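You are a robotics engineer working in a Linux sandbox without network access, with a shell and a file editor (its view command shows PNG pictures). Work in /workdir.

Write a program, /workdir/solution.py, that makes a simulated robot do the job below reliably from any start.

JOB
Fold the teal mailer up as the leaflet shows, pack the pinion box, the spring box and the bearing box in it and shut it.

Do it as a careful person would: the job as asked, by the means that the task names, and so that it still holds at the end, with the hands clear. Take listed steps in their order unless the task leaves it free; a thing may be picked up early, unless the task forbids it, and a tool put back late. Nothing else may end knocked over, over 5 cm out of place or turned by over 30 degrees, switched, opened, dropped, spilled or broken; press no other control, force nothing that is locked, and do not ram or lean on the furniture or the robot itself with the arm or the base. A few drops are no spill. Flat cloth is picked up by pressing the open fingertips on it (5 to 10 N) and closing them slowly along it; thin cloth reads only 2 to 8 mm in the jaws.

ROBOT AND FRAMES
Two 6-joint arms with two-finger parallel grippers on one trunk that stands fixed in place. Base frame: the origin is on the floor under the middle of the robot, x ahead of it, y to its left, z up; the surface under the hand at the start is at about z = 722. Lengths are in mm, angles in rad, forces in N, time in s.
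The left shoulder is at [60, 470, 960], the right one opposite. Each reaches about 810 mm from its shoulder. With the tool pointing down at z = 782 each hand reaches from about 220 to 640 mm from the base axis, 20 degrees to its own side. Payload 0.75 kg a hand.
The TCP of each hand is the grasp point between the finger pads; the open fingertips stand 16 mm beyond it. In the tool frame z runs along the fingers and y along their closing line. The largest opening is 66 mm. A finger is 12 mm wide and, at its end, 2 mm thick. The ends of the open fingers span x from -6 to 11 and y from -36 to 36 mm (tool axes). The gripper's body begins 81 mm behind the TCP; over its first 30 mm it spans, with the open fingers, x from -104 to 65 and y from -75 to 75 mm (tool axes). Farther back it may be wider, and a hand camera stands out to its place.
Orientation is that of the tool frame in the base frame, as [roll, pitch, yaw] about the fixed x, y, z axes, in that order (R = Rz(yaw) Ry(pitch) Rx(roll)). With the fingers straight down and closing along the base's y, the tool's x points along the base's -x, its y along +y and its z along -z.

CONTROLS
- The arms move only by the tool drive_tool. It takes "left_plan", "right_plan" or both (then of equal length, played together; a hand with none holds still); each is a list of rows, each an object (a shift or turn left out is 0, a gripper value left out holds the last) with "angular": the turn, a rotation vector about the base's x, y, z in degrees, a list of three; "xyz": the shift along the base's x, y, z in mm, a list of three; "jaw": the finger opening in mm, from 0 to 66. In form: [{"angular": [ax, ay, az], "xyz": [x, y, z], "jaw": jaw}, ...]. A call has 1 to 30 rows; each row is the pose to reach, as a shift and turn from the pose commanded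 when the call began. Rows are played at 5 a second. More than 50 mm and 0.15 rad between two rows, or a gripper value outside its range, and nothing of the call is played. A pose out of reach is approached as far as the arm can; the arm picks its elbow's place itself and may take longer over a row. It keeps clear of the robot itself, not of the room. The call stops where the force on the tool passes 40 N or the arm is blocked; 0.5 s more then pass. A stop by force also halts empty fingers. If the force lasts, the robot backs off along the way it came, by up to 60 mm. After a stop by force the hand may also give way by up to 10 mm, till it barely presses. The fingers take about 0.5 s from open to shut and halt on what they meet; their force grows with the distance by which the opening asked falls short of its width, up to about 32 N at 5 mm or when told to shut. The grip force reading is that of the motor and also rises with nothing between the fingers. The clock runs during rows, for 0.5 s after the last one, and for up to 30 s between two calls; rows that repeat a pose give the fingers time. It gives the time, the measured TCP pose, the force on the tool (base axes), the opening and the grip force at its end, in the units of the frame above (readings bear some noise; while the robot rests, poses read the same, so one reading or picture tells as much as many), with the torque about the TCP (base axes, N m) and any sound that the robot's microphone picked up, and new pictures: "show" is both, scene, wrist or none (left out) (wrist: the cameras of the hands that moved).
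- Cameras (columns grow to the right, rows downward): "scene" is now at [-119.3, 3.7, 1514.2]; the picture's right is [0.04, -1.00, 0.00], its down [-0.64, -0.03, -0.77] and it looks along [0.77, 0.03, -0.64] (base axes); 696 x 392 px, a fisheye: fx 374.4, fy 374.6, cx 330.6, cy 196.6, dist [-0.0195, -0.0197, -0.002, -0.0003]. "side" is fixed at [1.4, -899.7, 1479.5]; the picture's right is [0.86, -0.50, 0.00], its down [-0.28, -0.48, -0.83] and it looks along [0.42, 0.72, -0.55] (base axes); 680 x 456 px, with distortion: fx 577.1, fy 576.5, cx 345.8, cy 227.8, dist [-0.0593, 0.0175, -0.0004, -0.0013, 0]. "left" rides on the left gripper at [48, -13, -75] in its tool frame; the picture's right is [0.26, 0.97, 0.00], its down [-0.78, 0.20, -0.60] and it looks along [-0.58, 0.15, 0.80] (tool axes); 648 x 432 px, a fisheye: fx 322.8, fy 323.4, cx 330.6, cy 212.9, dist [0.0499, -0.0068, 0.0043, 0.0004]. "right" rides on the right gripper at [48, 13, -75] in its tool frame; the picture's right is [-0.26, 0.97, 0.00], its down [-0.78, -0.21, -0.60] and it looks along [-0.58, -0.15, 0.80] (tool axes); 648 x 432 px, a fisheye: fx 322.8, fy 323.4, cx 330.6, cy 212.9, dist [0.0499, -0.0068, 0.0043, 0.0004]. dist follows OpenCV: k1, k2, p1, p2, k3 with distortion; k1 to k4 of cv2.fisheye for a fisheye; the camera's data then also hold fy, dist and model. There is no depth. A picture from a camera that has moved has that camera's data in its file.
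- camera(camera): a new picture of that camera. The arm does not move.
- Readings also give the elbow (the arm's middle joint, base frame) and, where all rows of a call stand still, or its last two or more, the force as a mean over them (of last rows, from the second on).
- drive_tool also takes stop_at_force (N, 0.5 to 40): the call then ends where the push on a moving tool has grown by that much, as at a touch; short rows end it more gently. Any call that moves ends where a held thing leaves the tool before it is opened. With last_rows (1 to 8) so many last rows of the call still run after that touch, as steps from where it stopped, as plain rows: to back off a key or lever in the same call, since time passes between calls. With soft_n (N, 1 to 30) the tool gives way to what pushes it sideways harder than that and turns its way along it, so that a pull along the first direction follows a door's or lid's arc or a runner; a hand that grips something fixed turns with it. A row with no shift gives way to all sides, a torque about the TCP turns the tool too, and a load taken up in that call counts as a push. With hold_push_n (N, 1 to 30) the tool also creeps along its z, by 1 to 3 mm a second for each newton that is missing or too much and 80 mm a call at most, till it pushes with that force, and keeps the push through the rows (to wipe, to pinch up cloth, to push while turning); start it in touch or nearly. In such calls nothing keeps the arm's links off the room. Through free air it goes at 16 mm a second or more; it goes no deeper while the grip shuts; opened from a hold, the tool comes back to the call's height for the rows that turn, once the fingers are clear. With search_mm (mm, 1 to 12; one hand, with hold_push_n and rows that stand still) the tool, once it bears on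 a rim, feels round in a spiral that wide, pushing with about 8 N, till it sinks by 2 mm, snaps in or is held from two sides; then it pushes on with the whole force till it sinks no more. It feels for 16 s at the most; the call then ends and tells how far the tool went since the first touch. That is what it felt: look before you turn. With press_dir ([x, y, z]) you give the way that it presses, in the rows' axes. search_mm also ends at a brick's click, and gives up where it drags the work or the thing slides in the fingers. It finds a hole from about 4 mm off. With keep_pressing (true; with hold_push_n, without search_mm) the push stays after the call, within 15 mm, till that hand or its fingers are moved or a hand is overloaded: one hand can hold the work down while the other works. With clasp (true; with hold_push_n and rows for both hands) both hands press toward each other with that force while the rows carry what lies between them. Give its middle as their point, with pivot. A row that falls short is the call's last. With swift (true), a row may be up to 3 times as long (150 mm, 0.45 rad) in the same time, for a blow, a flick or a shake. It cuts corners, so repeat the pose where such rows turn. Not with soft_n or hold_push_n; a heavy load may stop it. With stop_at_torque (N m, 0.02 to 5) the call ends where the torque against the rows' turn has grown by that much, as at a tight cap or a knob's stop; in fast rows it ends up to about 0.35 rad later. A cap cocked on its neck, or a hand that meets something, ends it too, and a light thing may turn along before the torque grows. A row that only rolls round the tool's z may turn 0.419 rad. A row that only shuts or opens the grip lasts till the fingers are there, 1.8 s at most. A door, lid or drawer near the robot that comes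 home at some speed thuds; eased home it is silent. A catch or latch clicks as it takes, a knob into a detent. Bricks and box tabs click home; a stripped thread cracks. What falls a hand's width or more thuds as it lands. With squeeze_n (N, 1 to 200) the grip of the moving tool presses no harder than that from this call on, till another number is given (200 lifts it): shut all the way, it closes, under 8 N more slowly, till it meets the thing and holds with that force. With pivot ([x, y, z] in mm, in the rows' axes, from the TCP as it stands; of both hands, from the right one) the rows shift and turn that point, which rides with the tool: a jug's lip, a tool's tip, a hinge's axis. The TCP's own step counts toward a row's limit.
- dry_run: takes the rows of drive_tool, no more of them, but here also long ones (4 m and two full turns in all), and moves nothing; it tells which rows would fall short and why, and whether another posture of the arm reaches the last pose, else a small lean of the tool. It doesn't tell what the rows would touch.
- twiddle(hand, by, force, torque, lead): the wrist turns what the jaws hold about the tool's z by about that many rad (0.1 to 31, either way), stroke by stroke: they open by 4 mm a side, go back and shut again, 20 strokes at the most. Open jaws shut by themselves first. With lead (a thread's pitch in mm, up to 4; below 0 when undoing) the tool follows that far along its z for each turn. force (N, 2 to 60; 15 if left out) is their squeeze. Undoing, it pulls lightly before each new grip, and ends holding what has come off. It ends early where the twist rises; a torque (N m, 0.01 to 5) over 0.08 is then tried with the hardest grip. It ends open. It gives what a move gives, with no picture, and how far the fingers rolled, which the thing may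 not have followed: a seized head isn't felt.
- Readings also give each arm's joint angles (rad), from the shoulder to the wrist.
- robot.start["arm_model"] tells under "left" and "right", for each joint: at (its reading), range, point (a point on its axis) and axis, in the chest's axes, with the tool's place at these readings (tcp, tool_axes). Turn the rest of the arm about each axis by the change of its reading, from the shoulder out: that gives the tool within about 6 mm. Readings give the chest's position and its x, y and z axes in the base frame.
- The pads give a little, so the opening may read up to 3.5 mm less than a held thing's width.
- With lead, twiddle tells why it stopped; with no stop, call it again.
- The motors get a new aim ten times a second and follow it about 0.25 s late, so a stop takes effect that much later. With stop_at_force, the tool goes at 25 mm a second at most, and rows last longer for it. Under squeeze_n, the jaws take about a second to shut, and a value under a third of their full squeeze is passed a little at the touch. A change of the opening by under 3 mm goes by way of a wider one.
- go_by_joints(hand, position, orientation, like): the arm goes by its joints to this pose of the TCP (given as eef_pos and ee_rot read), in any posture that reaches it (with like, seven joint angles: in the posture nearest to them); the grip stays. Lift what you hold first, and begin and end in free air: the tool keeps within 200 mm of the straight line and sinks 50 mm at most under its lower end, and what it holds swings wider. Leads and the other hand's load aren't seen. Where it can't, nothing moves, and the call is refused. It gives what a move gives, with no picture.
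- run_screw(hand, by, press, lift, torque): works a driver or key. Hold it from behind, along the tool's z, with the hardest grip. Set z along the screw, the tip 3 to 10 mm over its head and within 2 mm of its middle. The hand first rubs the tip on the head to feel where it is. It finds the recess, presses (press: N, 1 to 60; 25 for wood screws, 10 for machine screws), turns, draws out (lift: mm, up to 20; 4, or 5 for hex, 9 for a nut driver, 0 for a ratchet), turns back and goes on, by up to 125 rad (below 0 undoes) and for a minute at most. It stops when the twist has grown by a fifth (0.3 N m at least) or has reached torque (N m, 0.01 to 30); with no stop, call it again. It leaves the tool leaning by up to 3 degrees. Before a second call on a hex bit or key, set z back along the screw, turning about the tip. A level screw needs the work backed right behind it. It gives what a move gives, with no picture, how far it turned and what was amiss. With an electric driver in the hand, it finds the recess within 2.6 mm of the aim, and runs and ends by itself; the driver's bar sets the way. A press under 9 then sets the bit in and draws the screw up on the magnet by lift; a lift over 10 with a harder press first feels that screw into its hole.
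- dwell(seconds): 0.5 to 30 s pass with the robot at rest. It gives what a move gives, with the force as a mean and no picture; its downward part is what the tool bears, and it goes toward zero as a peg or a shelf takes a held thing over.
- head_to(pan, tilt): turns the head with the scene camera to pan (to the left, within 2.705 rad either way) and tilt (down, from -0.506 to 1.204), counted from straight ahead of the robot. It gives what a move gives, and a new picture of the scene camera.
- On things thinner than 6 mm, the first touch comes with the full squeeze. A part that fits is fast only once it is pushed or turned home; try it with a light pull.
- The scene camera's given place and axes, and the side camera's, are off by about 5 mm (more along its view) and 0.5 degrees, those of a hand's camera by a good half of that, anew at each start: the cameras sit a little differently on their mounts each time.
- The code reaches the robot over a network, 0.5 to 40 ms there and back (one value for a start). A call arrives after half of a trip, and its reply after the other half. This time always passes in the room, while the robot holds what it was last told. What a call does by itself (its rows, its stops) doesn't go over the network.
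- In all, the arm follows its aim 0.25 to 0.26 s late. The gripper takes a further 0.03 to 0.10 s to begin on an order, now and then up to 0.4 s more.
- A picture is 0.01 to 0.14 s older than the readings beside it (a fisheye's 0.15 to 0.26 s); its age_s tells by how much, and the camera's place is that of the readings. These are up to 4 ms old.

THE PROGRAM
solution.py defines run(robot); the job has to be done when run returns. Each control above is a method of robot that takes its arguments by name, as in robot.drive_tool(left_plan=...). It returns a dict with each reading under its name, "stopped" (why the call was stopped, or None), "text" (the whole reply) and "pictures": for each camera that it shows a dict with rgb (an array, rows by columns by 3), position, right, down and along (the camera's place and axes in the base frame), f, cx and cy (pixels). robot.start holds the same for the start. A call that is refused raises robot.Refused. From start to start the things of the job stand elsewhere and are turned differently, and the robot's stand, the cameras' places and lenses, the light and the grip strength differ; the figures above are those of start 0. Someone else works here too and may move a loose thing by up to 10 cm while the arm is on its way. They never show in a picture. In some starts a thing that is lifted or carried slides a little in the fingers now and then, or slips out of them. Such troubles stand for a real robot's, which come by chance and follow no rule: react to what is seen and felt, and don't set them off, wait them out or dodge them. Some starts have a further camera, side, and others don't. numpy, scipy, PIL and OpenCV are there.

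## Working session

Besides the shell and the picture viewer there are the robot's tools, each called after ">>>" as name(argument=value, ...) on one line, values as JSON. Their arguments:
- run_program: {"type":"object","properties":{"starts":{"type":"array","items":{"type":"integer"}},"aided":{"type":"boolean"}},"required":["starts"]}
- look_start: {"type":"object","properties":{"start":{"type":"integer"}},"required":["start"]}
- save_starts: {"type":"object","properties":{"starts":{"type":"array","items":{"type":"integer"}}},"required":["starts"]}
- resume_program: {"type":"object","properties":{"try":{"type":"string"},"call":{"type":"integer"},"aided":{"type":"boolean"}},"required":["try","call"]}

Start 0 reads:
clock: 0.0
left_eef_pos: [332.9, 119.4, 1007.7]
left_ee_rot: [3.124, -0.014, 3.14]
left_ft_force: [0.8, 0.0, 0.4]
left_ft_torque: [-0.02, 0.0, -0.02]
left_gripper_width: 66.0
left_grasp_force: 0.0
left_joint angles: [0.909, 0.314, 0.0, 1.321, 0.002, 1.529, 0.906]
left_elbow: [151.9, 352.0, 1227.0]
right_eef_pos: [326.1, -133.5, 983.8]
right_ee_rot: [-3.124, -0.012, -3.14]
right_ft_force: [-0.2, 0.2, 0.0]
right_ft_torque: [0.02, -0.01, -0.01]
right_gripper_width: 66.0
right_grasp_force: 0.0
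right_joint angles: [0.902, 0.271, 0.0, 1.466, 0.0, 1.426, 0.899]
right_elbow: [144.9, -362.0, 1232.9]
chest position: [-0.0, 0.0, 960.0]
chest axes: [[1.0, -0.0004, 0.0], [0.0004, 1.0, 0.0], [0.0, 0.0, 1.0]]
head pan, tilt: [0.04, 0.696]
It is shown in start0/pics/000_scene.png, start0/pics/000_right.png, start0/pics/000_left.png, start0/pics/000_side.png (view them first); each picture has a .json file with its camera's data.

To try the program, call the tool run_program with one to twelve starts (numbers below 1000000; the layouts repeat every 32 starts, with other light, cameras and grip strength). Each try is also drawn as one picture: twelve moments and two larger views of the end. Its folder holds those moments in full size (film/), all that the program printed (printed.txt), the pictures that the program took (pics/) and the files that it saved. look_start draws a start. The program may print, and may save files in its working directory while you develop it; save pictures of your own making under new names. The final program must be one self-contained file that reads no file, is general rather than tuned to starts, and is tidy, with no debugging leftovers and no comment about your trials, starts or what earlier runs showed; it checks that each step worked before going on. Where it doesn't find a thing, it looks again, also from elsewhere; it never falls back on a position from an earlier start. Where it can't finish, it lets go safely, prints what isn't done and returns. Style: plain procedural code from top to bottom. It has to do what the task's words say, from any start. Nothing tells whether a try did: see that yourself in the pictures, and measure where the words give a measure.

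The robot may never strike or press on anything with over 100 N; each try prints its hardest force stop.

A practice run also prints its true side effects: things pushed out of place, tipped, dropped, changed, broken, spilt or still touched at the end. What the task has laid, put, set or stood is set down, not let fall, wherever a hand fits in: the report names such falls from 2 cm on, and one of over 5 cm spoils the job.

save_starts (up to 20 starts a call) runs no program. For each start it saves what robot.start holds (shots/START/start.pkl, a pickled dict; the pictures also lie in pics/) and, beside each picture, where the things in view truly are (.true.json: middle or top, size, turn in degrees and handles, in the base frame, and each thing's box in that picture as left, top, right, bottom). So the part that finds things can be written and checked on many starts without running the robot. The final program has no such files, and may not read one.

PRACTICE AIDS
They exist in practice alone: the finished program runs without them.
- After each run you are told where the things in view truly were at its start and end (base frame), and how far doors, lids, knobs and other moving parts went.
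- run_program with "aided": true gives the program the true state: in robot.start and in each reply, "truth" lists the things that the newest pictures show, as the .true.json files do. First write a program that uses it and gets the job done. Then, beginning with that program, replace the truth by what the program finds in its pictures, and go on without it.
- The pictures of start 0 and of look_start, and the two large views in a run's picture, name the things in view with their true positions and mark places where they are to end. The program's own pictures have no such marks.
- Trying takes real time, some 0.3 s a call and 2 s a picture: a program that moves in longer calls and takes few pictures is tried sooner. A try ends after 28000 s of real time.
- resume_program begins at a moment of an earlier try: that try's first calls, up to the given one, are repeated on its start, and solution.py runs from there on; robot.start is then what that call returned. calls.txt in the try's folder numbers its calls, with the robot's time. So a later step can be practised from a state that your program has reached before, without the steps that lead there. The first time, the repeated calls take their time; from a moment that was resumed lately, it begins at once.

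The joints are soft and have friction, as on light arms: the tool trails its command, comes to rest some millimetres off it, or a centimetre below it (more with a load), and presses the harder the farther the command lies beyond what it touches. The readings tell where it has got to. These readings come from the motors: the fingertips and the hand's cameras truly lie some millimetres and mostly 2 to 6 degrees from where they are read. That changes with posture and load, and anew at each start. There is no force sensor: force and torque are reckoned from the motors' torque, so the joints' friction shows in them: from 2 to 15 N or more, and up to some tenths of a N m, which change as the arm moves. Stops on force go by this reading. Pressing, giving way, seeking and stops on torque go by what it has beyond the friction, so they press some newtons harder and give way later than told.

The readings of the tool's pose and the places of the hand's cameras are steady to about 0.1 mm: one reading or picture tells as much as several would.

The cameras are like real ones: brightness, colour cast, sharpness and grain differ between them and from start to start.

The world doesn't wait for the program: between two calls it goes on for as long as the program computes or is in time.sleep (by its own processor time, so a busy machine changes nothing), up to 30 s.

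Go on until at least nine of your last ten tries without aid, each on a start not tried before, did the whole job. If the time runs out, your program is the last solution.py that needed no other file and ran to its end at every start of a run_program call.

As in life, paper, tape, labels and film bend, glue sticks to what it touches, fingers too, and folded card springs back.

```bash
cd /workdir; ls -laR . | head -60; nproc; free -g; python3 -V
```

```text
.:
total 16
drwxr-xr-x  4 agent agent 4096 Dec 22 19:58 .
drwxr-xr-x 22 root  root  4096 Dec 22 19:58 ..
drwxr-xr-x  2 agent agent 4096 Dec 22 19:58 pics
drwxr-xr-x  3 agent agent 4096 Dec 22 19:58 start0

./pics:
total 8
drwxr-xr-x 2 agent agent 4096 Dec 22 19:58 .
drwxr-xr-x 4 agent agent 4096 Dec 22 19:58 ..

./start0:
total 12
drwxr-xr-x 3 agent agent 4096 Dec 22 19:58 .
drwxr-xr-x 4 agent agent 4096 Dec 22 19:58 ..
drwxr-xr-x 2 agent agent 4096 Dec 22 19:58 pics

./start0/pics:
total 1604
drwxr-xr-x 2 agent agent   4096 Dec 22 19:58 .
drwxr-xr-x 3 agent agent   4096 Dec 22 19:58 ..
-rw-r--r-- 1 agent agent    272 Jan  1  1970 000_left.json
-rw-r--r-- 1 agent agent 362292 Jan  1  1970 000_left.png
-rw-r--r-- 1 agent agent    272 Jan  1  1970 000_right.json
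-rw-r--r-- 1 agent agent 365762 Jan  1  1970 000_right.png
-rw-r--r-- 1 agent agent    273 Jan  1  1970 000_scene.json
-rw-r--r-- 1 agent agent 385734 Jan  1  1970 000_scene.png
-rw-r--r-- 1 agent agent    272 Jan  1  1970 000_side.json
-rw-r--r-- 1 agent agent 493614 Jan  1  1970 000_side.png
2
               total        used        free      shared  buff/cache   available
Mem:               3           0           3           0           0           3
Swap:              0           0           0
Python 3.13.15
```

View /workdir/start0/pics/000_scene.png

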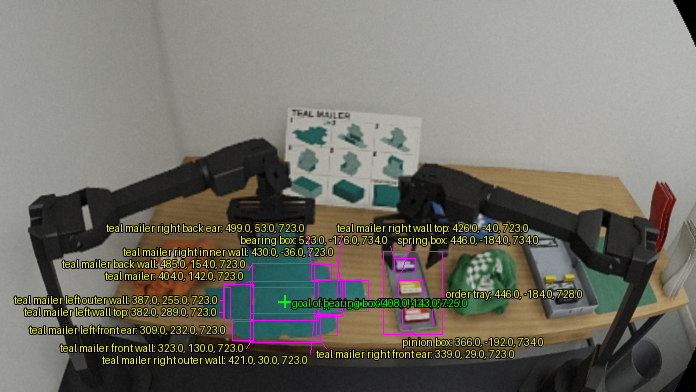

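View /workdir/start0/pics/000_side.png

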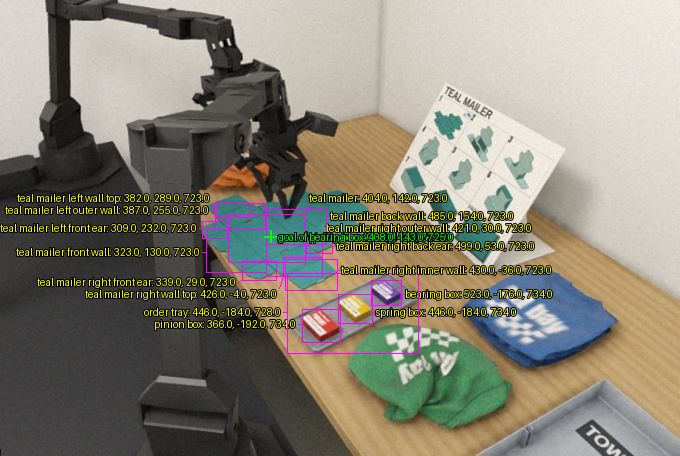

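View /workdir/start0/pics/000_left.png

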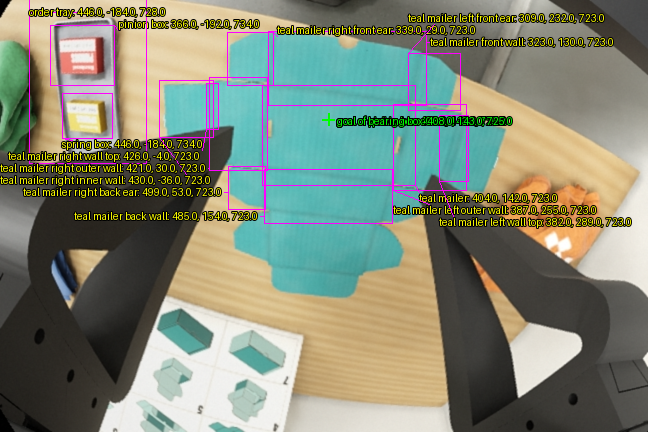

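View /workdir/start0/pics/000_right.png

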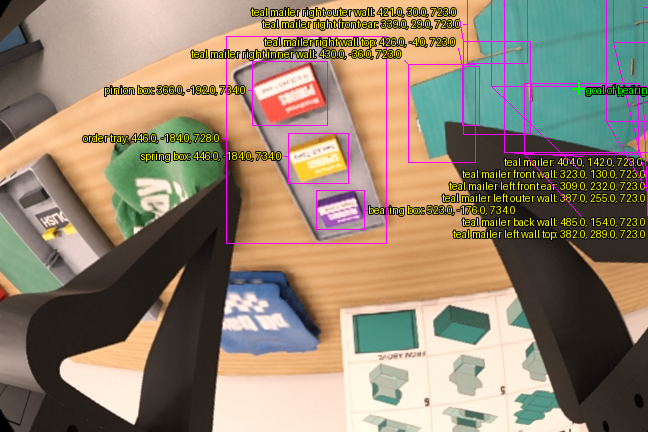

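>>> save_starts(starts=[0,1,2,3,4,5,6,7,8,9,10,11,12,13,14,15])

```text
shots/0: start.pkl, pics/000_scene.true.json, pics/000_right.true.json, pics/000_left.true.json, pics/000_side.true.json
shots/1: start.pkl, pics/000_scene.true.json, pics/000_right.true.json, pics/000_left.true.json, pics/000_side.true.json
shots/2: start.pkl, pics/000_scene.true.json, pics/000_right.true.json, pics/000_left.true.json, pics/000_side.true.json
shots/3: start.pkl, pics/000_scene.true.json, pics/000_right.true.json, pics/000_left.true.json, pics/000_side.true.json
shots/4: start.pkl, pics/000_scene.true.json, pics/000_right.true.json, pics/000_left.true.json, pics/000_side.true.json
shots/5: start.pkl, pics/000_scene.true.json, pics/000_right.true.json, pics/000_left.true.json, pics/000_side.true.json
shots/6: start.pkl, pics/000_scene.true.json, pics/000_right.true.json, pics/000_left.true.json, pics/000_side.true.json
shots/7: start.pkl, pics/000_scene.true.json, pics/000_right.true.json, pics/000_left.true.json, pics/000_side.true.json
shots/8: start.pkl, pics/000_scene.true.json, pics/000_right.true.json, pics/000_left.true.json, pics/000_side.true.json
shots/9: start.pkl, pics/000_scene.true.json, pics/000_right.true.json, pics/000_left.true.json, pics/000_side.true.json
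shots/10: start.pkl, pics/000_scene.true.json, pics/000_right.true.json, pics/000_left.true.json, pics/000_side.true.json
shots/11: start.pkl, pics/000_scene.true.json, pics/000_right.true.json, pics/000_left.true.json, pics/000_side.true.json
shots/12: start.pkl, pics/000_scene.true.json, pics/000_right.true.json, pics/000_left.true.json, pics/000_side.true.json
shots/13: start.pkl, pics/000_scene.true.json, pics/000_right.true.json, pics/000_left.true.json, pics/000_side.true.json
shots/14: start.pkl, pics/000_scene.true.json, pics/000_right.true.json, pics/000_left.true.json, pics/000_side.true.json
shots/15: start.pkl, pics/000_scene.true.json, pics/000_right.true.json, pics/000_left.true.json, pics/000_side.true.json
```

```bash
cd /workdir; cat start0/pics/*.json; ls -R shots | head -40; ls pics | head
```

```text
{"position": [286.0, 105.7, 1082.9], "right": [-0.2529, 0.9673, 0.0212], "down": [0.7847, 0.1922, 0.5892], "along": [0.5659, 0.1656, -0.8077], "f": 322.8, "cx": 330.6, "cy": 212.9, "fy": 323.4, "dist": [0.0499, -0.0068, 0.0043, 0.0004], "model": "fisheye", "age_s": 0.171}{"position": [279.5, -119.6, 1059.2], "right": [0.254, 0.967, -0.0192], "down": [0.7835, -0.1941, 0.5904], "along": [0.5672, -0.165, -0.8069], "f": 322.8, "cx": 330.6, "cy": 212.9, "fy": 323.4, "dist": [0.0499, -0.0068, 0.0043, 0.0004], "model": "fisheye", "age_s": 0.154}{"position": [-119.3, 3.7, 1514.2], "right": [0.0402, -0.9992, 0.0], "down": [-0.6409, -0.0258, -0.7672], "along": [0.7666, 0.0308, -0.6414], "f": 374.4, "cx": 330.6, "cy": 196.6, "fy": 374.6, "dist": [-0.0195, -0.0197, -0.002, -0.0003], "model": "fisheye", "age_s": 0.191}{"position": [1.4, -899.7, 1479.5], "right": [0.8639, -0.5036, 0.0], "down": [-0.2779, -0.4767, -0.834], "along": [0.42, 0.7205, -0.5517], "f": 577.1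, "cx": 345.8, "cy": 227.8, "fy": 576.5, "dist": [-0.0593, 0.0175, -0.0004, -0.0013, 0], "model": "radial", "age_s": 0.102}shots:
0
1
10
11
12
13
14
15
2
3
4
5
6
7
8
9

shots/0:
pics
start.pkl

shots/0/pics:
000_left.json
000_left.png
000_left.true.json
000_right.json
000_right.png
000_right.true.json
000_scene.json
000_scene.png
000_scene.true.json
000_side.json
000_side.png
000_side.true.json

shots/1:
pics
start.pkl
```

```bash
cd /workdir; cat shots/0/pics/000_left.true.json; echo; cat shots/0/pics/000_scene.true.json; python3 -c "
import pickle
d=pickle.load(open('shots/0/start.pkl','rb'))
for k,v in d.items():
    if k=='pictures':
        for c,p in v.items(): print(c,{a:(b if a!='rgb' else b.shape) for a,b in p.items()})
    else: print(k,repr(v))
"
```

```text
{"time_s": 0.0, "things": [{"name": "teal mailer", "centre": [404.0, 142.0, 723.0], "size": [166.0, 103.0, 3.0], "yaw": -82.0, "tilt": 0, "foot_top_z": [722.0, 725.0], "box": [262, 85, 415, 185]}, {"name": "pinion box", "centre": [366.0, -192.0, 734.0], "size": [62.0, 44.0, 16.0], "yaw": -84.0, "tilt": 0, "foot_top_z": [726.0, 742.0], "box": [50, 25, 114, 85]}, {"name": "teal mailer inside", "top": [408.0, 143.0, 725.0], "size": [122.0, 76.0], "yaw": -82.0}, {"name": "spring box", "centre": [446.0, -184.0, 734.0], "size": [56.0, 40.0, 16.0], "yaw": -84.0, "tilt": 0, "foot_top_z": [726.0, 742.0], "box": [62, 93, 112, 138]}, {"name": "bearing box", "centre": [523.0, -176.0, 734.0], "size": [50.0, 36.0, 16.0], "yaw": -84.0, "tilt": 0, "foot_top_z": [726.0, 742.0]}, {"name": "teal mailer front wall", "centre": [323.0, 130.0, 723.0], "moves": "turns", "axis": [-0.15, 0.99, 0.0], "pivot": [353.0, 135.0, 723.0], "now": 0.0, "shut_open": [90.0, 0.0], "box": [268, 31, 426, 105]}, {"name": "order tray", "centre":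 [446.0, -184.0, 728.0], "size": [100.0, 250.0, 12.0], "yaw": -84.0, "tilt": 0, "foot_top_z": [722.0, 734.0], "box": [29, -4, 146, 163]}, {"name": "teal mailer right inner wall", "centre": [430.0, -36.0, 723.0], "handles": [[434.0, -59.0, 723.0]], "moves": "turns", "axis": [-0.99, -0.15, 0.0], "pivot": [426.0, -7.0, 723.0], "now": -0.0, "shut_open": [90.0, 0.0], "box": [159, 80, 213, 137]}, {"name": "teal mailer right front ear", "centre": [339.0, 29.0, 723.0], "handles": [[346.0, 13.0, 723.0]], "moves": "turns", "axis": [-0.99, -0.15, 0.0], "pivot": [334.0, 51.0, 723.0], "now": -0.0, "shut_open": [90.0, 0.0], "box": [227, 32, 273, 85]}, {"name": "teal mailer right wall top", "centre": [426.0, -4.0, 723.0], "moves": "turns", "axis": [-0.99, -0.15, 0.0], "pivot": [425.0, 0.0, 723.0], "now": -0.0, "shut_open": [90.0, 0.0], "box": [206, 83, 218, 129]}, {"name": "teal mailer left front ear", "centre": [309.0, 232.0, 723.0], "handles": [[310.0, 249.0, 723.0]], "moves": "turns", "axis": [0.99, 0.15, 0.0], "pivot": [310.0, 209.0, 723.0], "now": -0.0, "shut_open": [90.0, 0.0], "box": [408, 53, 460, 110]}, {"name": "teal mailer right outer wall", "centre": [421.0, 30.0, 723.0], "moves": "turns", "axis": [-0.99, -0.15, 0.0], "pivot": [416.0, 60.0, 723.0], "now": -0.0, "shut_open": [90.0, 0.0], "box": [209, 77, 267, 170]}, {"name": "teal mailer left outer wall", "centre": [387.0, 255.0, 723.0], "moves": "turns", "axis": [0.99, 0.15, 0.0], "pivot": [392.0, 225.0, 723.0], "now": -0.0, "shut_open": [90.0, 0.0], "box": [393, 104, 466, 190]}, {"name": "teal mailer back wall", "centre": [485.0, 154.0, 723.0], "moves": "turns", "axis": [0.15, -0.99, 0.0], "pivot": [455.0, 150.0, 723.0], "now": -0.0, "shut_open": [90.0, 0.0], "box": [264, 169, 392, 223]}, {"name": "teal mailer left wall top",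 "centre": [382.0, 289.0, 723.0], "moves": "turns", "axis": [0.99, 0.15, 0.0], "pivot": [383.0, 285.0, 723.0], "now": -0.0, "shut_open": [90.0, 0.0], "box": [439, 115, 468, 181]}, {"name": "teal mailer right back ear", "centre": [499.0, 53.0, 723.0], "handles": [[497.0, 36.0, 723.0]], "moves": "turns", "axis": [-0.99, -0.15, 0.0], "pivot": [497.0, 75.0, 723.0], "now": 0.0, "shut_open": [90.0, 0.0], "box": [228, 166, 265, 209]}]}
{"time_s": 0.0, "things": [{"name": "teal mailer", "centre": [404.0, 142.0, 723.0], "size": [166.0, 103.0, 3.0], "yaw": -82.0, "tilt": 0, "foot_top_z": [722.0, 725.0], "box": [250, 281, 318, 320]}, {"name": "pinion box", "centre": [366.0, -192.0, 734.0], "size": [62.0, 44.0, 16.0], "yaw": -84.0, "tilt": 0, "foot_top_z": [726.0, 742.0], "box": [402, 304, 432, 325]}, {"name": "teal mailer inside", "top": [408.0, 143.0, 725.0], "size": [122.0, 76.0], "yaw": -82.0}, {"name": "spring box", "centre": [446.0, -184.0, 734.0], "size": [56.0, 40.0, 16.0], "yaw": -84.0, "tilt": 0, "foot_top_z": [726.0, 742.0], "box": [398, 280, 422, 297]}, {"name": "bearing box", "centre": [523.0, -176.0, 734.0], "size": [50.0, 36.0, 16.0], "yaw": -84.0, "tilt": 0, "foot_top_z": [726.0, 742.0], "box": [394, 258, 415, 273]}, {"name": "teal mailer front wall", "centre": [323.0, 130.0, 723.0], "moves": "turns", "axis": [-0.15, 0.99, 0.0], "pivot": [353.0, 135.0, 723.0], "now": 0.0, "shut_open": [90.0, 0.0], "box": [250, 313, 320, 342]}, {"name": "order tray", "centre": [446.0, -184.0, 728.0], "size": [100.0, 250.0, 12.0], "yaw": -84.0, "tilt": 0, "foot_top_z": [722.0, 734.0], "box": [383, 251, 442, 334]}, {"name": "teal mailer right inner wall", "centre": [430.0, -36.0, 723.0], "handles": [[434.0, -59.0, 723.0]], "moves": "turns", "axis": [-0.99, -0.15, 0.0], "pivot": [426.0,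 -7.0, 723.0], "now": -0.0, "shut_open": [90.0, 0.0], "box": [340, 280, 368, 311]}, {"name": "teal mailer right front ear", "centre": [339.0, 29.0, 723.0], "handles": [[346.0, 13.0, 723.0]], "moves": "turns", "axis": [-0.99, -0.15, 0.0], "pivot": [334.0, 51.0, 723.0], "now": -0.0, "shut_open": [90.0, 0.0], "box": [316, 314, 337, 335]}, {"name": "teal mailer right wall top", "centre": [426.0, -4.0, 723.0], "moves": "turns", "axis": [-0.99, -0.15, 0.0], "pivot": [425.0, 0.0, 723.0], "now": -0.0, "shut_open": [90.0, 0.0], "box": [337, 280, 345, 311]}, {"name": "teal mailer left front ear", "centre": [309.0, 232.0, 723.0], "handles": [[310.0, 249.0, 723.0]], "moves": "turns", "axis": [0.99, 0.15, 0.0], "pivot": [310.0, 209.0, 723.0], "now": -0.0, "shut_open": [90.0, 0.0], "box": [232, 319, 253, 340]}, {"name": "teal mailer right outer wall", "centre": [421.0, 30.0, 723.0], "moves": "turns", "axis": [-0.99, -0.15, 0.0], "pivot": [416.0, 60.0, 723.0], "now": -0.0, "shut_open": [90.0, 0.0], "box": [314, 279, 342, 316]}, {"name": "teal mailer left outer wall", "centre": [387.0, 255.0, 723.0], "moves": "turns", "axis": [0.99, 0.15, 0.0], "pivot": [392.0, 225.0, 723.0], "now": -0.0, "shut_open": [90.0, 0.0], "box": [224, 284, 253, 321]}, {"name": "teal mailer back wall", "centre": [485.0, 154.0, 723.0], "moves": "turns", "axis": [0.15, -0.99, 0.0], "pivot": [455.0, 150.0, 723.0], "now": -0.0, "shut_open": [90.0, 0.0], "box": [252, 263, 314, 287]}, {"name": "teal mailer left wall top", "centre": [382.0, 289.0, 723.0], "moves": "turns", "axis": [0.99, 0.15, 0.0], "pivot": [383.0, 285.0, 723.0], "now": -0.0, "shut_open": [90.0, 0.0], "box": [223, 287, 230, 319]}, {"name": "teal mailer right back ear", "centre": [499.0, 53.0, 723.0], "handles": [[497.0, 36.0, 723.0]], "moves": "turns",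 "axis": [-0.99, -0.15, 0.0], "pivot": [497.0, 75.0, 723.0], "now": 0.0, "shut_open": [90.0, 0.0], "box": [311, 264, 331, 280]}]}stopped None
text 'clock: 0.0\nleft_eef_pos: [332.9, 119.4, 1007.7]\nleft_ee_rot: [3.124, -0.014, 3.14]\nleft_ft_force: [0.8, 0.0, 0.4]\nleft_ft_torque: [-0.02, 0.0, -0.02]\nleft_gripper_width: 66.0\nleft_grasp_force: 0.0\nleft_joint angles: [0.909, 0.314, 0.0, 1.321, 0.002, 1.529, 0.906]\nleft_elbow: [151.9, 352.0, 1227.0]\nright_eef_pos: [326.1, -133.5, 983.8]\nright_ee_rot: [-3.124, -0.012, -3.14]\nright_ft_force: [-0.2, 0.2, 0.0]\nright_ft_torque: [0.02, -0.01, -0.01]\nright_gripper_width: 66.0\nright_grasp_force: 0.0\nright_joint angles: [0.902, 0.271, 0.0, 1.466, 0.0, 1.426, 0.899]\nright_elbow: [144.9, -362.0, 1232.9]\nchest position: [-0.0, 0.0, 960.0]\nchest axes: [[1.0, -0.0004, 0.0], [0.0004, 1.0, 0.0], [0.0, 0.0, 1.0]]\nhead pan, tilt: [0.04, 0.696]'
clock 0.0
left_eef_pos [332.9, 119.4, 1007.7]
left_ee_rot [3.124, -0.014, 3.14]
left_ft_force [0.8, 0.0, 0.4]
left_ft_torque [-0.02, 0.0, -0.02]
left_gripper_width 66.0
left_grasp_force 0.0
left_joint angles [0.909, 0.314, 0.0, 1.321, 0.002, 1.529, 0.906]
left_elbow [151.9, 352.0, 1227.0]
right_eef_pos [326.1, -133.5, 983.8]
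right_ee_rot [-3.124, -0.012, -3.14]
right_ft_force [-0.2, 0.2, 0.0]
right_ft_torque [0.02, -0.01, -0.01]
right_gripper_width 66.0
right_grasp_force 0.0
right_joint angles [0.902, 0.271, 0.0, 1.466, 0.0, 1.426, 0.899]
right_elbow [144.9, -362.0, 1232.9]
chest position [-0.0, 0.0, 960.0]
chest axes [[1.0, -0.0004, 0.0], [0.0004, 1.0, 0.0], [0.0, 0.0, 1.0]]
head pan, tilt [0.04, 0.696]
scene {'position': array([-119.3,    3.7, 1514.2]), 'right': array([ 0.0402, -0.9992,  0.    ]), 'down': array([-0.6409, -0.0258, -0.7672]), 'along': array([ 0.7666,  0.0308, -0.6414]), 'f': 374.4, 'cx': 330.6, 'cy': 196.6, 'fy': 374.6, 'dist': array([-0.0195, -0.0197, -0.002 , -0.0003]), 'model': 'fisheye', 'age_s': 0.191, 'rgb': (392, 696, 3)}
right {'position': array([ 279.5, -119.6, 1059.2]), 'right': array([ 0.254 ,  0.967 , -0.0192]), 'down': array([ 0.7835, -0.1941,  0.5904]), 'along': array([ 0.5672, -0.165 , -0.8069]), 'f': 322.8, 'cx': 330.6, 'cy': 212.9, 'fy': 323.4, 'dist': array([ 0.0499, -0.0068,  0.0043,  0.0004]), 'model': 'fisheye', 'age_s': 0.154, 'rgb': (432, 648, 3)}
left {'position': array([ 286. ,  105.7, 1082.9]), 'right': array([-0.2529,  0.9673,  0.0212]), 'down': array([0.7847, 0.1922, 0.5892]), 'along': array([ 0.5659,  0.1656, -0.8077]), 'f': 322.8, 'cx': 330.6, 'cy': 212.9, 'fy': 323.4, 'dist': array([ 0.0499, -0.0068,  0.0043,  0.0004]), 'model': 'fisheye', 'age_s': 0.171, 'rgb': (432, 648, 3)}
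side {'position': array([ 1.4000e+00, -8.9970e+02,  1.4795e+03]), 'right': array([ 0.8639, -0.5036,  0.    ]), 'down': array([-0.2779, -0.4767, -0.834 ]), 'along': array([ 0.42  ,  0.7205, -0.5517]), 'f': 577.1, 'cx': 345.8, 'cy': 227.8, 'fy': 576.5, 'dist': array([-0.0593,  0.0175, -0.0004, -0.0013,  0.    ]), 'model': 'radial', 'age_s': 0.102, 'rgb': (456, 680, 3)}
arm_model {'left': {'at': [0.90879, 0.31433, 0.0, 1.32104, 0.00122, 1.52943, 0.90565], 'range': [[-3.05433, 3.05433], [-1.81514, 1.22173], [0.0, 0.0], [0.03491, 3.10669], [-3.05433, 3.05433], [-1.8326, 2.19911], [-3.05433, 3.05433]], 'point': [[60.0, 470.0, -48.0], [60.0, 470.0, 0.0], [60.0, 470.0, 0.0], [151.8, 352.2, 266.9], [274.5, 194.8, 254.0], [335.9, 116.0, 247.5], [334.3, 117.9, 142.8]], 'axis': [[0.0, 0.0, -1.0], [0.7888, 0.6147, 0.0], [0.0, 0.0, 0.0], [0.7888, 0.6147, 0.0], [-0.6134, 0.7871, 0.0645], [0.7887, 0.6148, -0.0012], [0.0152, -0.0176, 0.9997]], 'slides': [False, False, False, False, False, False, False], 'tcp': [332.9, 119.6, 47.8], 'tool_axes': [[-0.9999, 0.0021, 0.0145], [0.0024, 0.9998, 0.0176], [-0.0144, 0.0176, -0.9997]]}, 'right': {'at': [0.90199, 0.27018, 0.0, 1.4666, -0.00017, 1.42663, 0.89815], 'range': [[-3.05433, 3.05433], [-1.81514, 1.22173], [0.0, 0.0], [0.03491, 3.10669], [-3.05433, 3.05433], [-1.8326, 2.19911], [-3.05433, 3.05433]], 'point': [[60.0, -470.0, -48.1], [60.0, -470.0, 0.0], [60.0, -470.0, 0.0], [145.3, -362.1, 273.2], [267.6, -207.4, 240.1], [328.7, -130.0, 223.6], [327.3, -131.8, 118.9]], 'axis': [[0.0, 0.0, 1.0], [-0.7845, 0.6201, 0.0], [0.0, 0.0, 0.0], [-0.7845, 0.6201, 0.0], [0.6116, 0.7737, -0.1654], [-0.7845, 0.6201, -0.0001], [-0.0135, -0.0173, -0.9998]], 'slides': [False, False, False, False, False, False, False], 'tcp': [326.1, -133.5, 23.9], 'tool_axes':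 [[-0.9999, -0.0028, 0.0128], [-0.003, 0.9998, -0.0172], [-0.0127, -0.0173, -0.9998]]}}
```

```bash
cd /workdir; python3 -c "
from PIL import Image
W=Image.new('RGB',(696*3,392*3))
for i in range(9):
    W.paste(Image.open(f'shots/{i}/pics/000_scene.png'),(696*(i%3),392*(i//3)))
W.save('/tmp/a.png')
im=Image.open('shots/0/pics/000_scene.png').crop((270,95,440,215)).resize((1360,960),Image.LANCZOS); im.save('/tmp/b.png')
"
```

```text
(no output)
```

View /tmp/a.png

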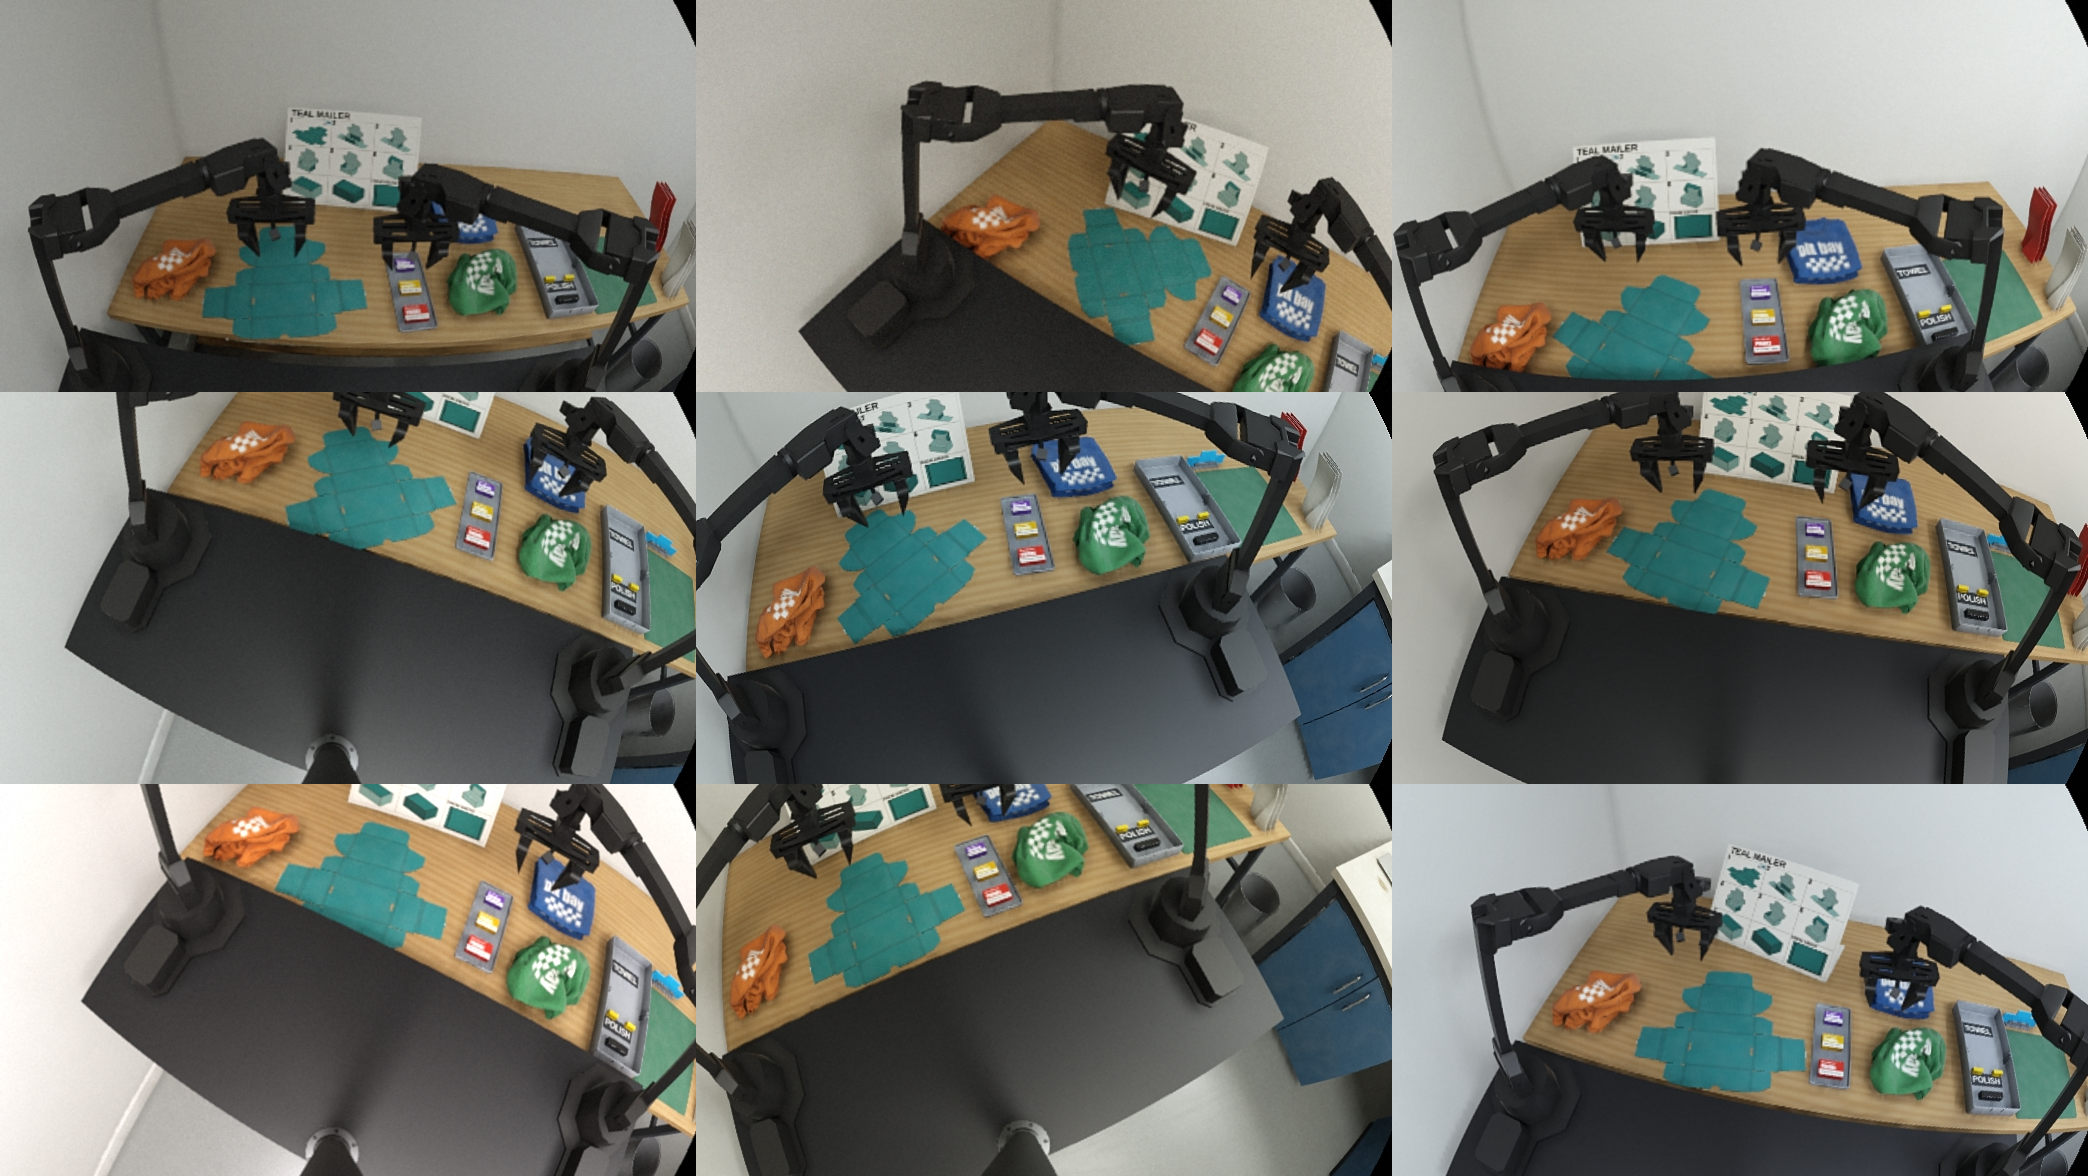

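```bash
cd /workdir; cat > /tmp/s.py <<'E'
import json,glob,pickle,numpy as np
for s in range(16):
    T={}
    for f in glob.glob(f'shots/{s}/pics/*.true.json'):
        for t in json.load(open(f))['things']: T[t['name']]=t
    d=pickle.load(open(f'shots/{s}/start.pkl','rb'))
    print(s, [(n[:6],T[n].get('centre'),T[n].get('size'),T[n].get('yaw')) for n in ['teal mailer','pinion box','order tray'] if n in T], d['chest position'], np.round(d['pictures']['scene']['position']), list(d['pictures']))
    if s in (0,1,2):
        m=T['teal mailer']; a=np.radians(m['yaw']+90); R=np.array([[np.cos(a),-np.sin(a),0],[np.sin(a),np.cos(a),0],[0,0,1]]); c=np.array(m['centre'])
        for n,t in T.items():
            if 'pivot' in t: print('   ',n,np.round((t['centre']-c)@R,0),'piv',np.round((t['pivot']-c)@R,0),'ax',np.round(t['axis']@R,2),[np.round((h-c)@R) for h in t.get('handles',[])],t['shut_open'],t['now'])
            else: print('   ',t)
E
python3 /tmp/s.py
```

```text
0 [('teal m', [404.0, 142.0, 723.0], [166.0, 103.0, 3.0], -82.0), ('pinion', [366.0, -192.0, 734.0], [62.0, 44.0, 16.0], -84.0), ('order ', [446.0, -184.0, 728.0], [100.0, 250.0, 12.0], -84.0)] [-0.0, 0.0, 960.0] [-119.    4. 1514.] ['scene', 'right', 'left', 'side']
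    {'name': 'teal mailer', 'centre': [404.0, 142.0, 723.0], 'size': [166.0, 103.0, 3.0], 'yaw': -82.0, 'tilt': 0, 'foot_top_z': [722.0, 725.0], 'box': [262, 85, 415, 185]}
    {'name': 'pinion box', 'centre': [366.0, -192.0, 734.0], 'size': [62.0, 44.0, 16.0], 'yaw': -84.0, 'tilt': 0, 'foot_top_z': [726.0, 742.0], 'box': [50, 25, 114, 85]}
    {'name': 'teal mailer inside', 'top': [408.0, 143.0, 725.0], 'size': [122.0, 76.0], 'yaw': -82.0}
    {'name': 'spring box', 'centre': [446.0, -184.0, 734.0], 'size': [56.0, 40.0, 16.0], 'yaw': -84.0, 'tilt': 0, 'foot_top_z': [726.0, 742.0], 'box': [62, 93, 112, 138]}
    {'name': 'bearing box', 'centre': [523.0, -176.0, 734.0], 'size': [50.0, 36.0, 16.0], 'yaw': -84.0, 'tilt': 0, 'foot_top_z': [726.0, 742.0]}
    teal mailer front wall [-82.  -1.   0.] piv [-51.   0.   0.] ax [-0.01  1.    0.  ] [] [90.0, 0.0] 0.0
    {'name': 'order tray', 'centre': [446.0, -184.0, 728.0], 'size': [100.0, 250.0, 12.0], 'yaw': -84.0, 'tilt': 0, 'foot_top_z': [722.0, 734.0], 'box': [29, -4, 146, 163]}
    teal mailer right inner wall [   1. -180.    0.] piv [   1. -151.    0.] ax [-1.   -0.01  0.  ] [array([   2., -203.,    0.])] [90.0, 0.0] -0.0
    teal mailer right front ear [ -80. -103.    0.] piv [-82. -80.   0.] ax [-1.   -0.01  0.  ] [array([ -75., -120.,    0.])] [90.0, 0.0] -0.0
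    teal mailer right wall top [   1. -148.    0.] piv [   1. -144.    0.] ax [-1.   -0.01  0.  ] [] [90.0, 0.0] -0.0
    teal mailer left front ear [-82. 102.   0.] piv [-84.  79.   0.] ax [1.   0.01 0.  ] [array([-78., 119.,   0.])] [90.0, 0.0] -0.0
    teal mailer right outer wall [   1. -113.    0.] piv [  0. -83.   0.] ax [-1.   -0.01  0.  ] [] [90.0, 0.0] -0.0
    teal mailer left outer wall [ -1. 114.   0.] piv [-0. 84.  0.] ax [1.   0.01 0.  ] [] [90.0, 0.0] -0.0
    teal mailer back wall [82.  1.  0.] piv [52.  1.  0.] ax [ 0.01 -1.    0.  ] [] [90.0, 0.0] -0.0
    teal mailer left wall top [ -1. 149.   0.] piv [ -1. 145.   0.] ax [1.   0.01 0.  ] [] [90.0, 0.0] -0.0
    teal mailer right back ear [  82. -101.    0.] piv [ 83. -79.   0.] ax [-1.   -0.01  0.  ] [array([  77., -118.,    0.])] [90.0, 0.0] 0.0
1 [('teal m', [402.0, 169.0, 723.0], [166.0, 103.0, 3.0], -138.0), ('pinion', [334.0, -127.0, 734.0], [62.0, 44.0, 16.0], -95.0), ('order ', [413.0, -134.0, 728.0], [100.0, 250.0, 12.0], -95.0)] [-0.1, -0.0, 959.9] [-137.   52. 1502.] ['scene', 'right', 'left', 'side']
    {'name': 'teal mailer', 'centre': [402.0, 169.0, 723.0], 'size': [166.0, 103.0, 3.0], 'yaw': -138.0, 'tilt': 0, 'foot_top_z': [722.0, 725.0], 'box': [243, 29, 383, 173]}
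    {'name': 'pinion box', 'centre': [334.0, -127.0, 734.0], 'size': [62.0, 44.0, 16.0], 'yaw': -95.0, 'tilt': 0, 'foot_top_z': [726.0, 742.0], 'box': [67, -4, 133, 62]}
    {'name': 'teal mailer inside', 'top': [404.0, 166.0, 725.0], 'size': [122.0, 76.0], 'yaw': -138.0}
    {'name': 'spring box', 'centre': [413.0, -134.0, 734.0], 'size': [56.0, 40.0, 16.0], 'yaw': -95.0, 'tilt': 0, 'foot_top_z': [726.0, 742.0], 'box': [73, 62, 124, 113]}
    {'name': 'bearing box', 'centre': [491.0, -140.0, 734.0], 'size': [50.0, 36.0, 16.0], 'yaw': -95.0, 'tilt': 0, 'foot_top_z': [726.0, 742.0], 'box': [83, 122, 103, 130]}
    {'name': 'order tray', 'centre': [413.0, -134.0, 728.0], 'size': [100.0, 250.0, 12.0], 'yaw': -95.0, 'tilt': 0, 'foot_top_z': [722.0, 734.0], 'box': [44, -31, 159, 137]}
    teal mailer right front ear [ -80. -103.    0.] piv [-83. -80.   0.] ax [-1. -0.  0.] [array([ -77., -119.,    0.])] [90.0, 0.0] -0.0
    teal mailer right outer wall [  -0. -114.    0.] piv [ -1. -83.   0.] ax [-1. -0.  0.] [] [90.0, 0.0] -0.0
    teal mailer front wall [-82.  -0.   0.] piv [-52.   0.   0.] ax [-0.  1.  0.] [] [90.0, 0.0] 0.0
    teal mailer right wall top [  -0. -148.    0.] piv [  -0. -144.    0.] ax [-1. -0.  0.] [] [90.0, 0.0] -0.0
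    teal mailer right lid wing [162. -93.   0.] piv [160. -72.   0.] ax [-1. -0.  0.] [array([ 172., -116.,    0.])] [90.0, 0.0] 0.0
    {'name': 'green club t-shirt', 'centre': [317.0, -344.0, 748.0], 'corners': [[221.0, -392.0, 733.0], [426.0, -434.0, 727.0], [406.0, -293.0, 734.0], [204.0, -264.0, 744.0]], 'top_z': 805.0, 'own_corners': [[423.0, -395.0, 724.0], [329.0, -300.0, 724.0], [326.0, -331.0, 728.0], [361.0, -433.0, 723.0]], 'lies_open': 0.22, 'neck': [251.0, -328.0, 726.0], 'box': [-50, -102, 85, 106]}
    teal mailer right inner wall [   0. -181.    0.] piv [   0. -151.    0.] ax [-1. -0.  0.] [array([   0., -203.,    0.])] [90.0, 0.0] -0.0
    teal mailer right back ear [  80. -102.    0.] piv [ 83. -80.   0.] ax [-1. -0.  0.] [array([  77., -119.,    0.])] [90.0, 0.0] 0.0
    teal mailer back wall [82.  0.  0.] piv [51. -0.  0.] ax [ 0. -1.  0.] [] [90.0, 0.0] -0.0
    teal mailer left front ear [-81. 103.   0.] piv [-83.  79.   0.] ax [1. 0. 0.] [array([-77., 119.,   0.])] [90.0, 0.0] -0.0
2 [('teal m', [279.0, 189.0, 723.0], [166.0, 103.0, 3.0], -118.0), ('pinion', [295.0, -134.0, 734.0], [62.0, 44.0, 16.0], -93.0), ('order ', [375.0, -138.0, 728.0], [100.0, 250.0, 12.0], -93.0)] [-0.1, 0.0, 960.0] [-118.   -6. 1516.] ['scene', 'right', 'left', 'side']
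    {'name': 'teal mailer', 'centre': [279.0, 189.0, 723.0], 'size': [166.0, 103.0, 3.0], 'yaw': -118.0, 'tilt': 0, 'foot_top_z': [722.0, 725.0], 'box': [252, -139, 483, 61]}
    {'name': 'pinion box', 'centre': [295.0, -134.0, 734.0], 'size': [62.0, 44.0, 16.0], 'yaw': -93.0, 'tilt': 0, 'foot_top_z': [726.0, 742.0], 'box': [-2, -101, 106, 6]}
    {'name': 'teal mailer inside', 'top': [283.0, 187.0, 725.0], 'size': [122.0, 76.0], 'yaw': -118.0}
    {'name': 'spring box', 'centre': [375.0, -138.0, 734.0], 'size': [56.0, 40.0, 16.0], 'yaw': -93.0, 'tilt': 0, 'foot_top_z': [726.0, 742.0], 'box': [12, -13, 87, 64]}
    {'name': 'bearing box', 'centre': [453.0, -141.0, 734.0], 'size': [50.0, 36.0, 16.0], 'yaw': -93.0, 'tilt': 0, 'foot_top_z': [726.0, 742.0], 'box': [27, 66, 81, 120]}
    teal mailer back wall [82.  1.  0.] piv [52.  0.  0.] ax [-0. -1.  0.] [] [90.0, 0.0] -0.0
    teal mailer lid [163.   0.   0.] piv [113.   1.   0.] ax [-0. -1.  0.] [] [90.0, 0.0] -0.0
    teal mailer left back ear [ 80. 103.   0.] piv [83. 80.  0.] ax [ 1. -0.  0.] [array([ 77., 120.,   0.])] [90.0, 0.0] 0.0
    teal mailer left lid wing [162.  95.   0.] piv [161.  73.   0.] ax [ 1. -0.  0.] [array([172., 117.,   0.])] [90.0, 0.0] 0.0
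    {'name': 'order tray', 'centre': [375.0, -138.0, 728.0], 'size': [100.0, 250.0, 12.0], 'yaw': -93.0, 'tilt': 0, 'foot_top_z': [722.0, 734.0], 'box': [-48, -142, 168, 157]}
    teal mailer right back ear [  80. -102.    0.] piv [ 83. -79.   0.] ax [-1.  0.  0.] [array([  77., -119.,    0.])] [90.0, 0.0] 0.0
    teal mailer right lid wing [163. -93.   0.] piv [161. -72.   0.] ax [-1.  0.  0.] [array([ 172., -116.,    0.])] [90.0, 0.0] 0.0
    teal mailer tuck flap [239.   0.   0.] piv [212.   1.   0.] ax [-0. -1.  0.] [array([258.,   0.,   0.])] [90.0, 0.0] -0.0
    teal mailer left outer wall [ -1. 114.   0.] piv [-0. 84.  0.] ax [ 1. -0.  0.] [] [90.0, 0.0] -0.0
    teal mailer left wall top [ -1. 148.   0.] piv [ -0. 145.   0.] ax [ 1. -0.  0.] [] [90.0, 0.0] -0.0
    teal mailer right outer wall [   0. -113.    0.] piv [ -0. -83.   0.] ax [-1.  0.  0.] [] [90.0, 0.0] -0.0
3 [('teal m', [364.0, 96.0, 723.0], [166.0, 103.0, 3.0], -56.0), ('pinion', [360.0, -170.0, 734.0], [62.0, 44.0, 16.0], -90.0), ('order ', [440.0, -170.0, 728.0], [100.0, 250.0, 12.0], -90.0)] [-0.0, -0.0, 960.1] [-153.   19. 1477.] ['scene', 'right', 'left', 'side']
4 [('teal m', [380.0, 121.0, 723.0], [166.0, 103.0, 3.0], -61.0), ('pinion', [352.0, -175.0, 734.0], [62.0, 44.0, 16.0], -96.0)] [-0.0, -0.2, 960.0] [-142.  -18. 1486.] ['scene', 'right', 'left', 'side']
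5 [('teal m', [353.0, 192.0, 723.0], [166.0, 103.0, 3.0], -103.0), ('pinion', [360.0, -139.0, 734.0], [62.0, 44.0, 16.0], -85.0)] [0.1, -0.2, 960.2] [-139.   13. 1487.] ['scene', 'right', 'left', 'side']
6 [('teal m', [322.0, 208.0, 723.0], [166.0, 103.0, 3.0], -80.0), ('pinion', [333.0, -97.0, 734.0], [62.0, 44.0, 16.0], -88.0), ('order ', [413.0, -95.0, 728.0], [100.0, 250.0, 12.0], -88.0)] [-0.1, -0.1, 959.9] [-157.   28. 1477.] ['scene', 'right', 'left', 'side']
7 [('teal m', [361.0, 133.0, 723.0], [166.0, 103.0, 3.0], -87.0), ('pinion', [329.0, -163.0, 734.0], [62.0, 44.0, 16.0], -90.0), ('order ', [409.0, -164.0, 728.0], [100.0, 250.0, 12.0], -90.0)] [0.2, 0.0, 960.2] [-154.  -23. 1476.] ['scene', 'right', 'left', 'side']
8 [('teal m', [358.0, 141.0, 723.0], [166.0, 103.0, 3.0], -82.0), ('pinion', [353.0, -134.0, 734.0], [62.0, 44.0, 16.0], -89.0), ('order ', [433.0, -132.0, 728.0], [100.0, 250.0, 12.0], -89.0)] [-0.2, -0.0, 960.1] [-127.   20. 1504.] ['scene', 'right', 'left', 'side']
9 [('teal m', [321.0, 96.0, 723.0], [166.0, 103.0, 3.0], -102.0), ('pinion', [385.0, -187.0, 734.0], [62.0, 44.0, 16.0], -72.0)] [0.1, 0.1, 960.0] [-1.430e+02 -1.000e+00  1.483e+03] ['scene', 'right', 'left', 'side']
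10 [('teal m', [315.0, 117.0, 723.0], [166.0, 103.0, 3.0], -113.0), ('pinion', [337.0, -171.0, 734.0], [62.0, 44.0, 16.0], -94.0)] [-0.1, 0.3, 960.1] [-138.  -10. 1488.] ['scene', 'right', 'left', 'side']
11 [('teal m', [336.0, 133.0, 723.0], [166.0, 103.0, 3.0], -67.0), ('pinion', [357.0, -136.0, 734.0], [62.0, 44.0, 16.0], -90.0)] [0.1, 0.0, 960.0] [-151.   13. 1477.] ['scene', 'right', 'left', 'side']
12 [('teal m', [305.0, 69.0, 723.0], [166.0, 103.0, 3.0], -112.0), ('pinion', [343.0, -190.0, 734.0], [62.0, 44.0, 16.0], -92.0), ('order ', [423.0, -193.0, 728.0], [100.0, 250.0, 12.0], -92.0)] [0.0, 0.1, 960.0] [-123.   28. 1516.] ['scene', 'right', 'left', 'side']
13 [('teal m', [394.0, 65.0, 723.0], [166.0, 103.0, 3.0], -19.0), ('pinion', [266.0, -108.0, 734.0], [62.0, 44.0, 16.0], -94.0), ('order ', [346.0, -114.0, 728.0], [100.0, 250.0, 12.0], -94.0)] [0.1, 0.2, 959.9] [-152.   38. 1485.] ['scene', 'right', 'left', 'side']
14 [('teal m', [328.0, 118.0, 723.0], [166.0, 103.0, 3.0], -74.0), ('pinion', [491.0, -178.0, 734.0], [62.0, 44.0, 16.0], 92.0), ('order ', [411.0, -180.0, 728.0], [100.0, 250.0, 12.0], 92.0)] [-0.1, 0.0, 960.0] [-152.   14. 1477.] ['scene', 'right', 'left', 'side']
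15 [('teal m', [332.0, 115.0, 723.0], [166.0, 103.0, 3.0], -97.0), ('pinion', [371.0, -190.0, 734.0], [62.0, 44.0, 16.0], -85.0)] [0.2, -0.0, 960.1] [-159.  -31. 1477.] ['scene', 'right', 'left', 'side']
```

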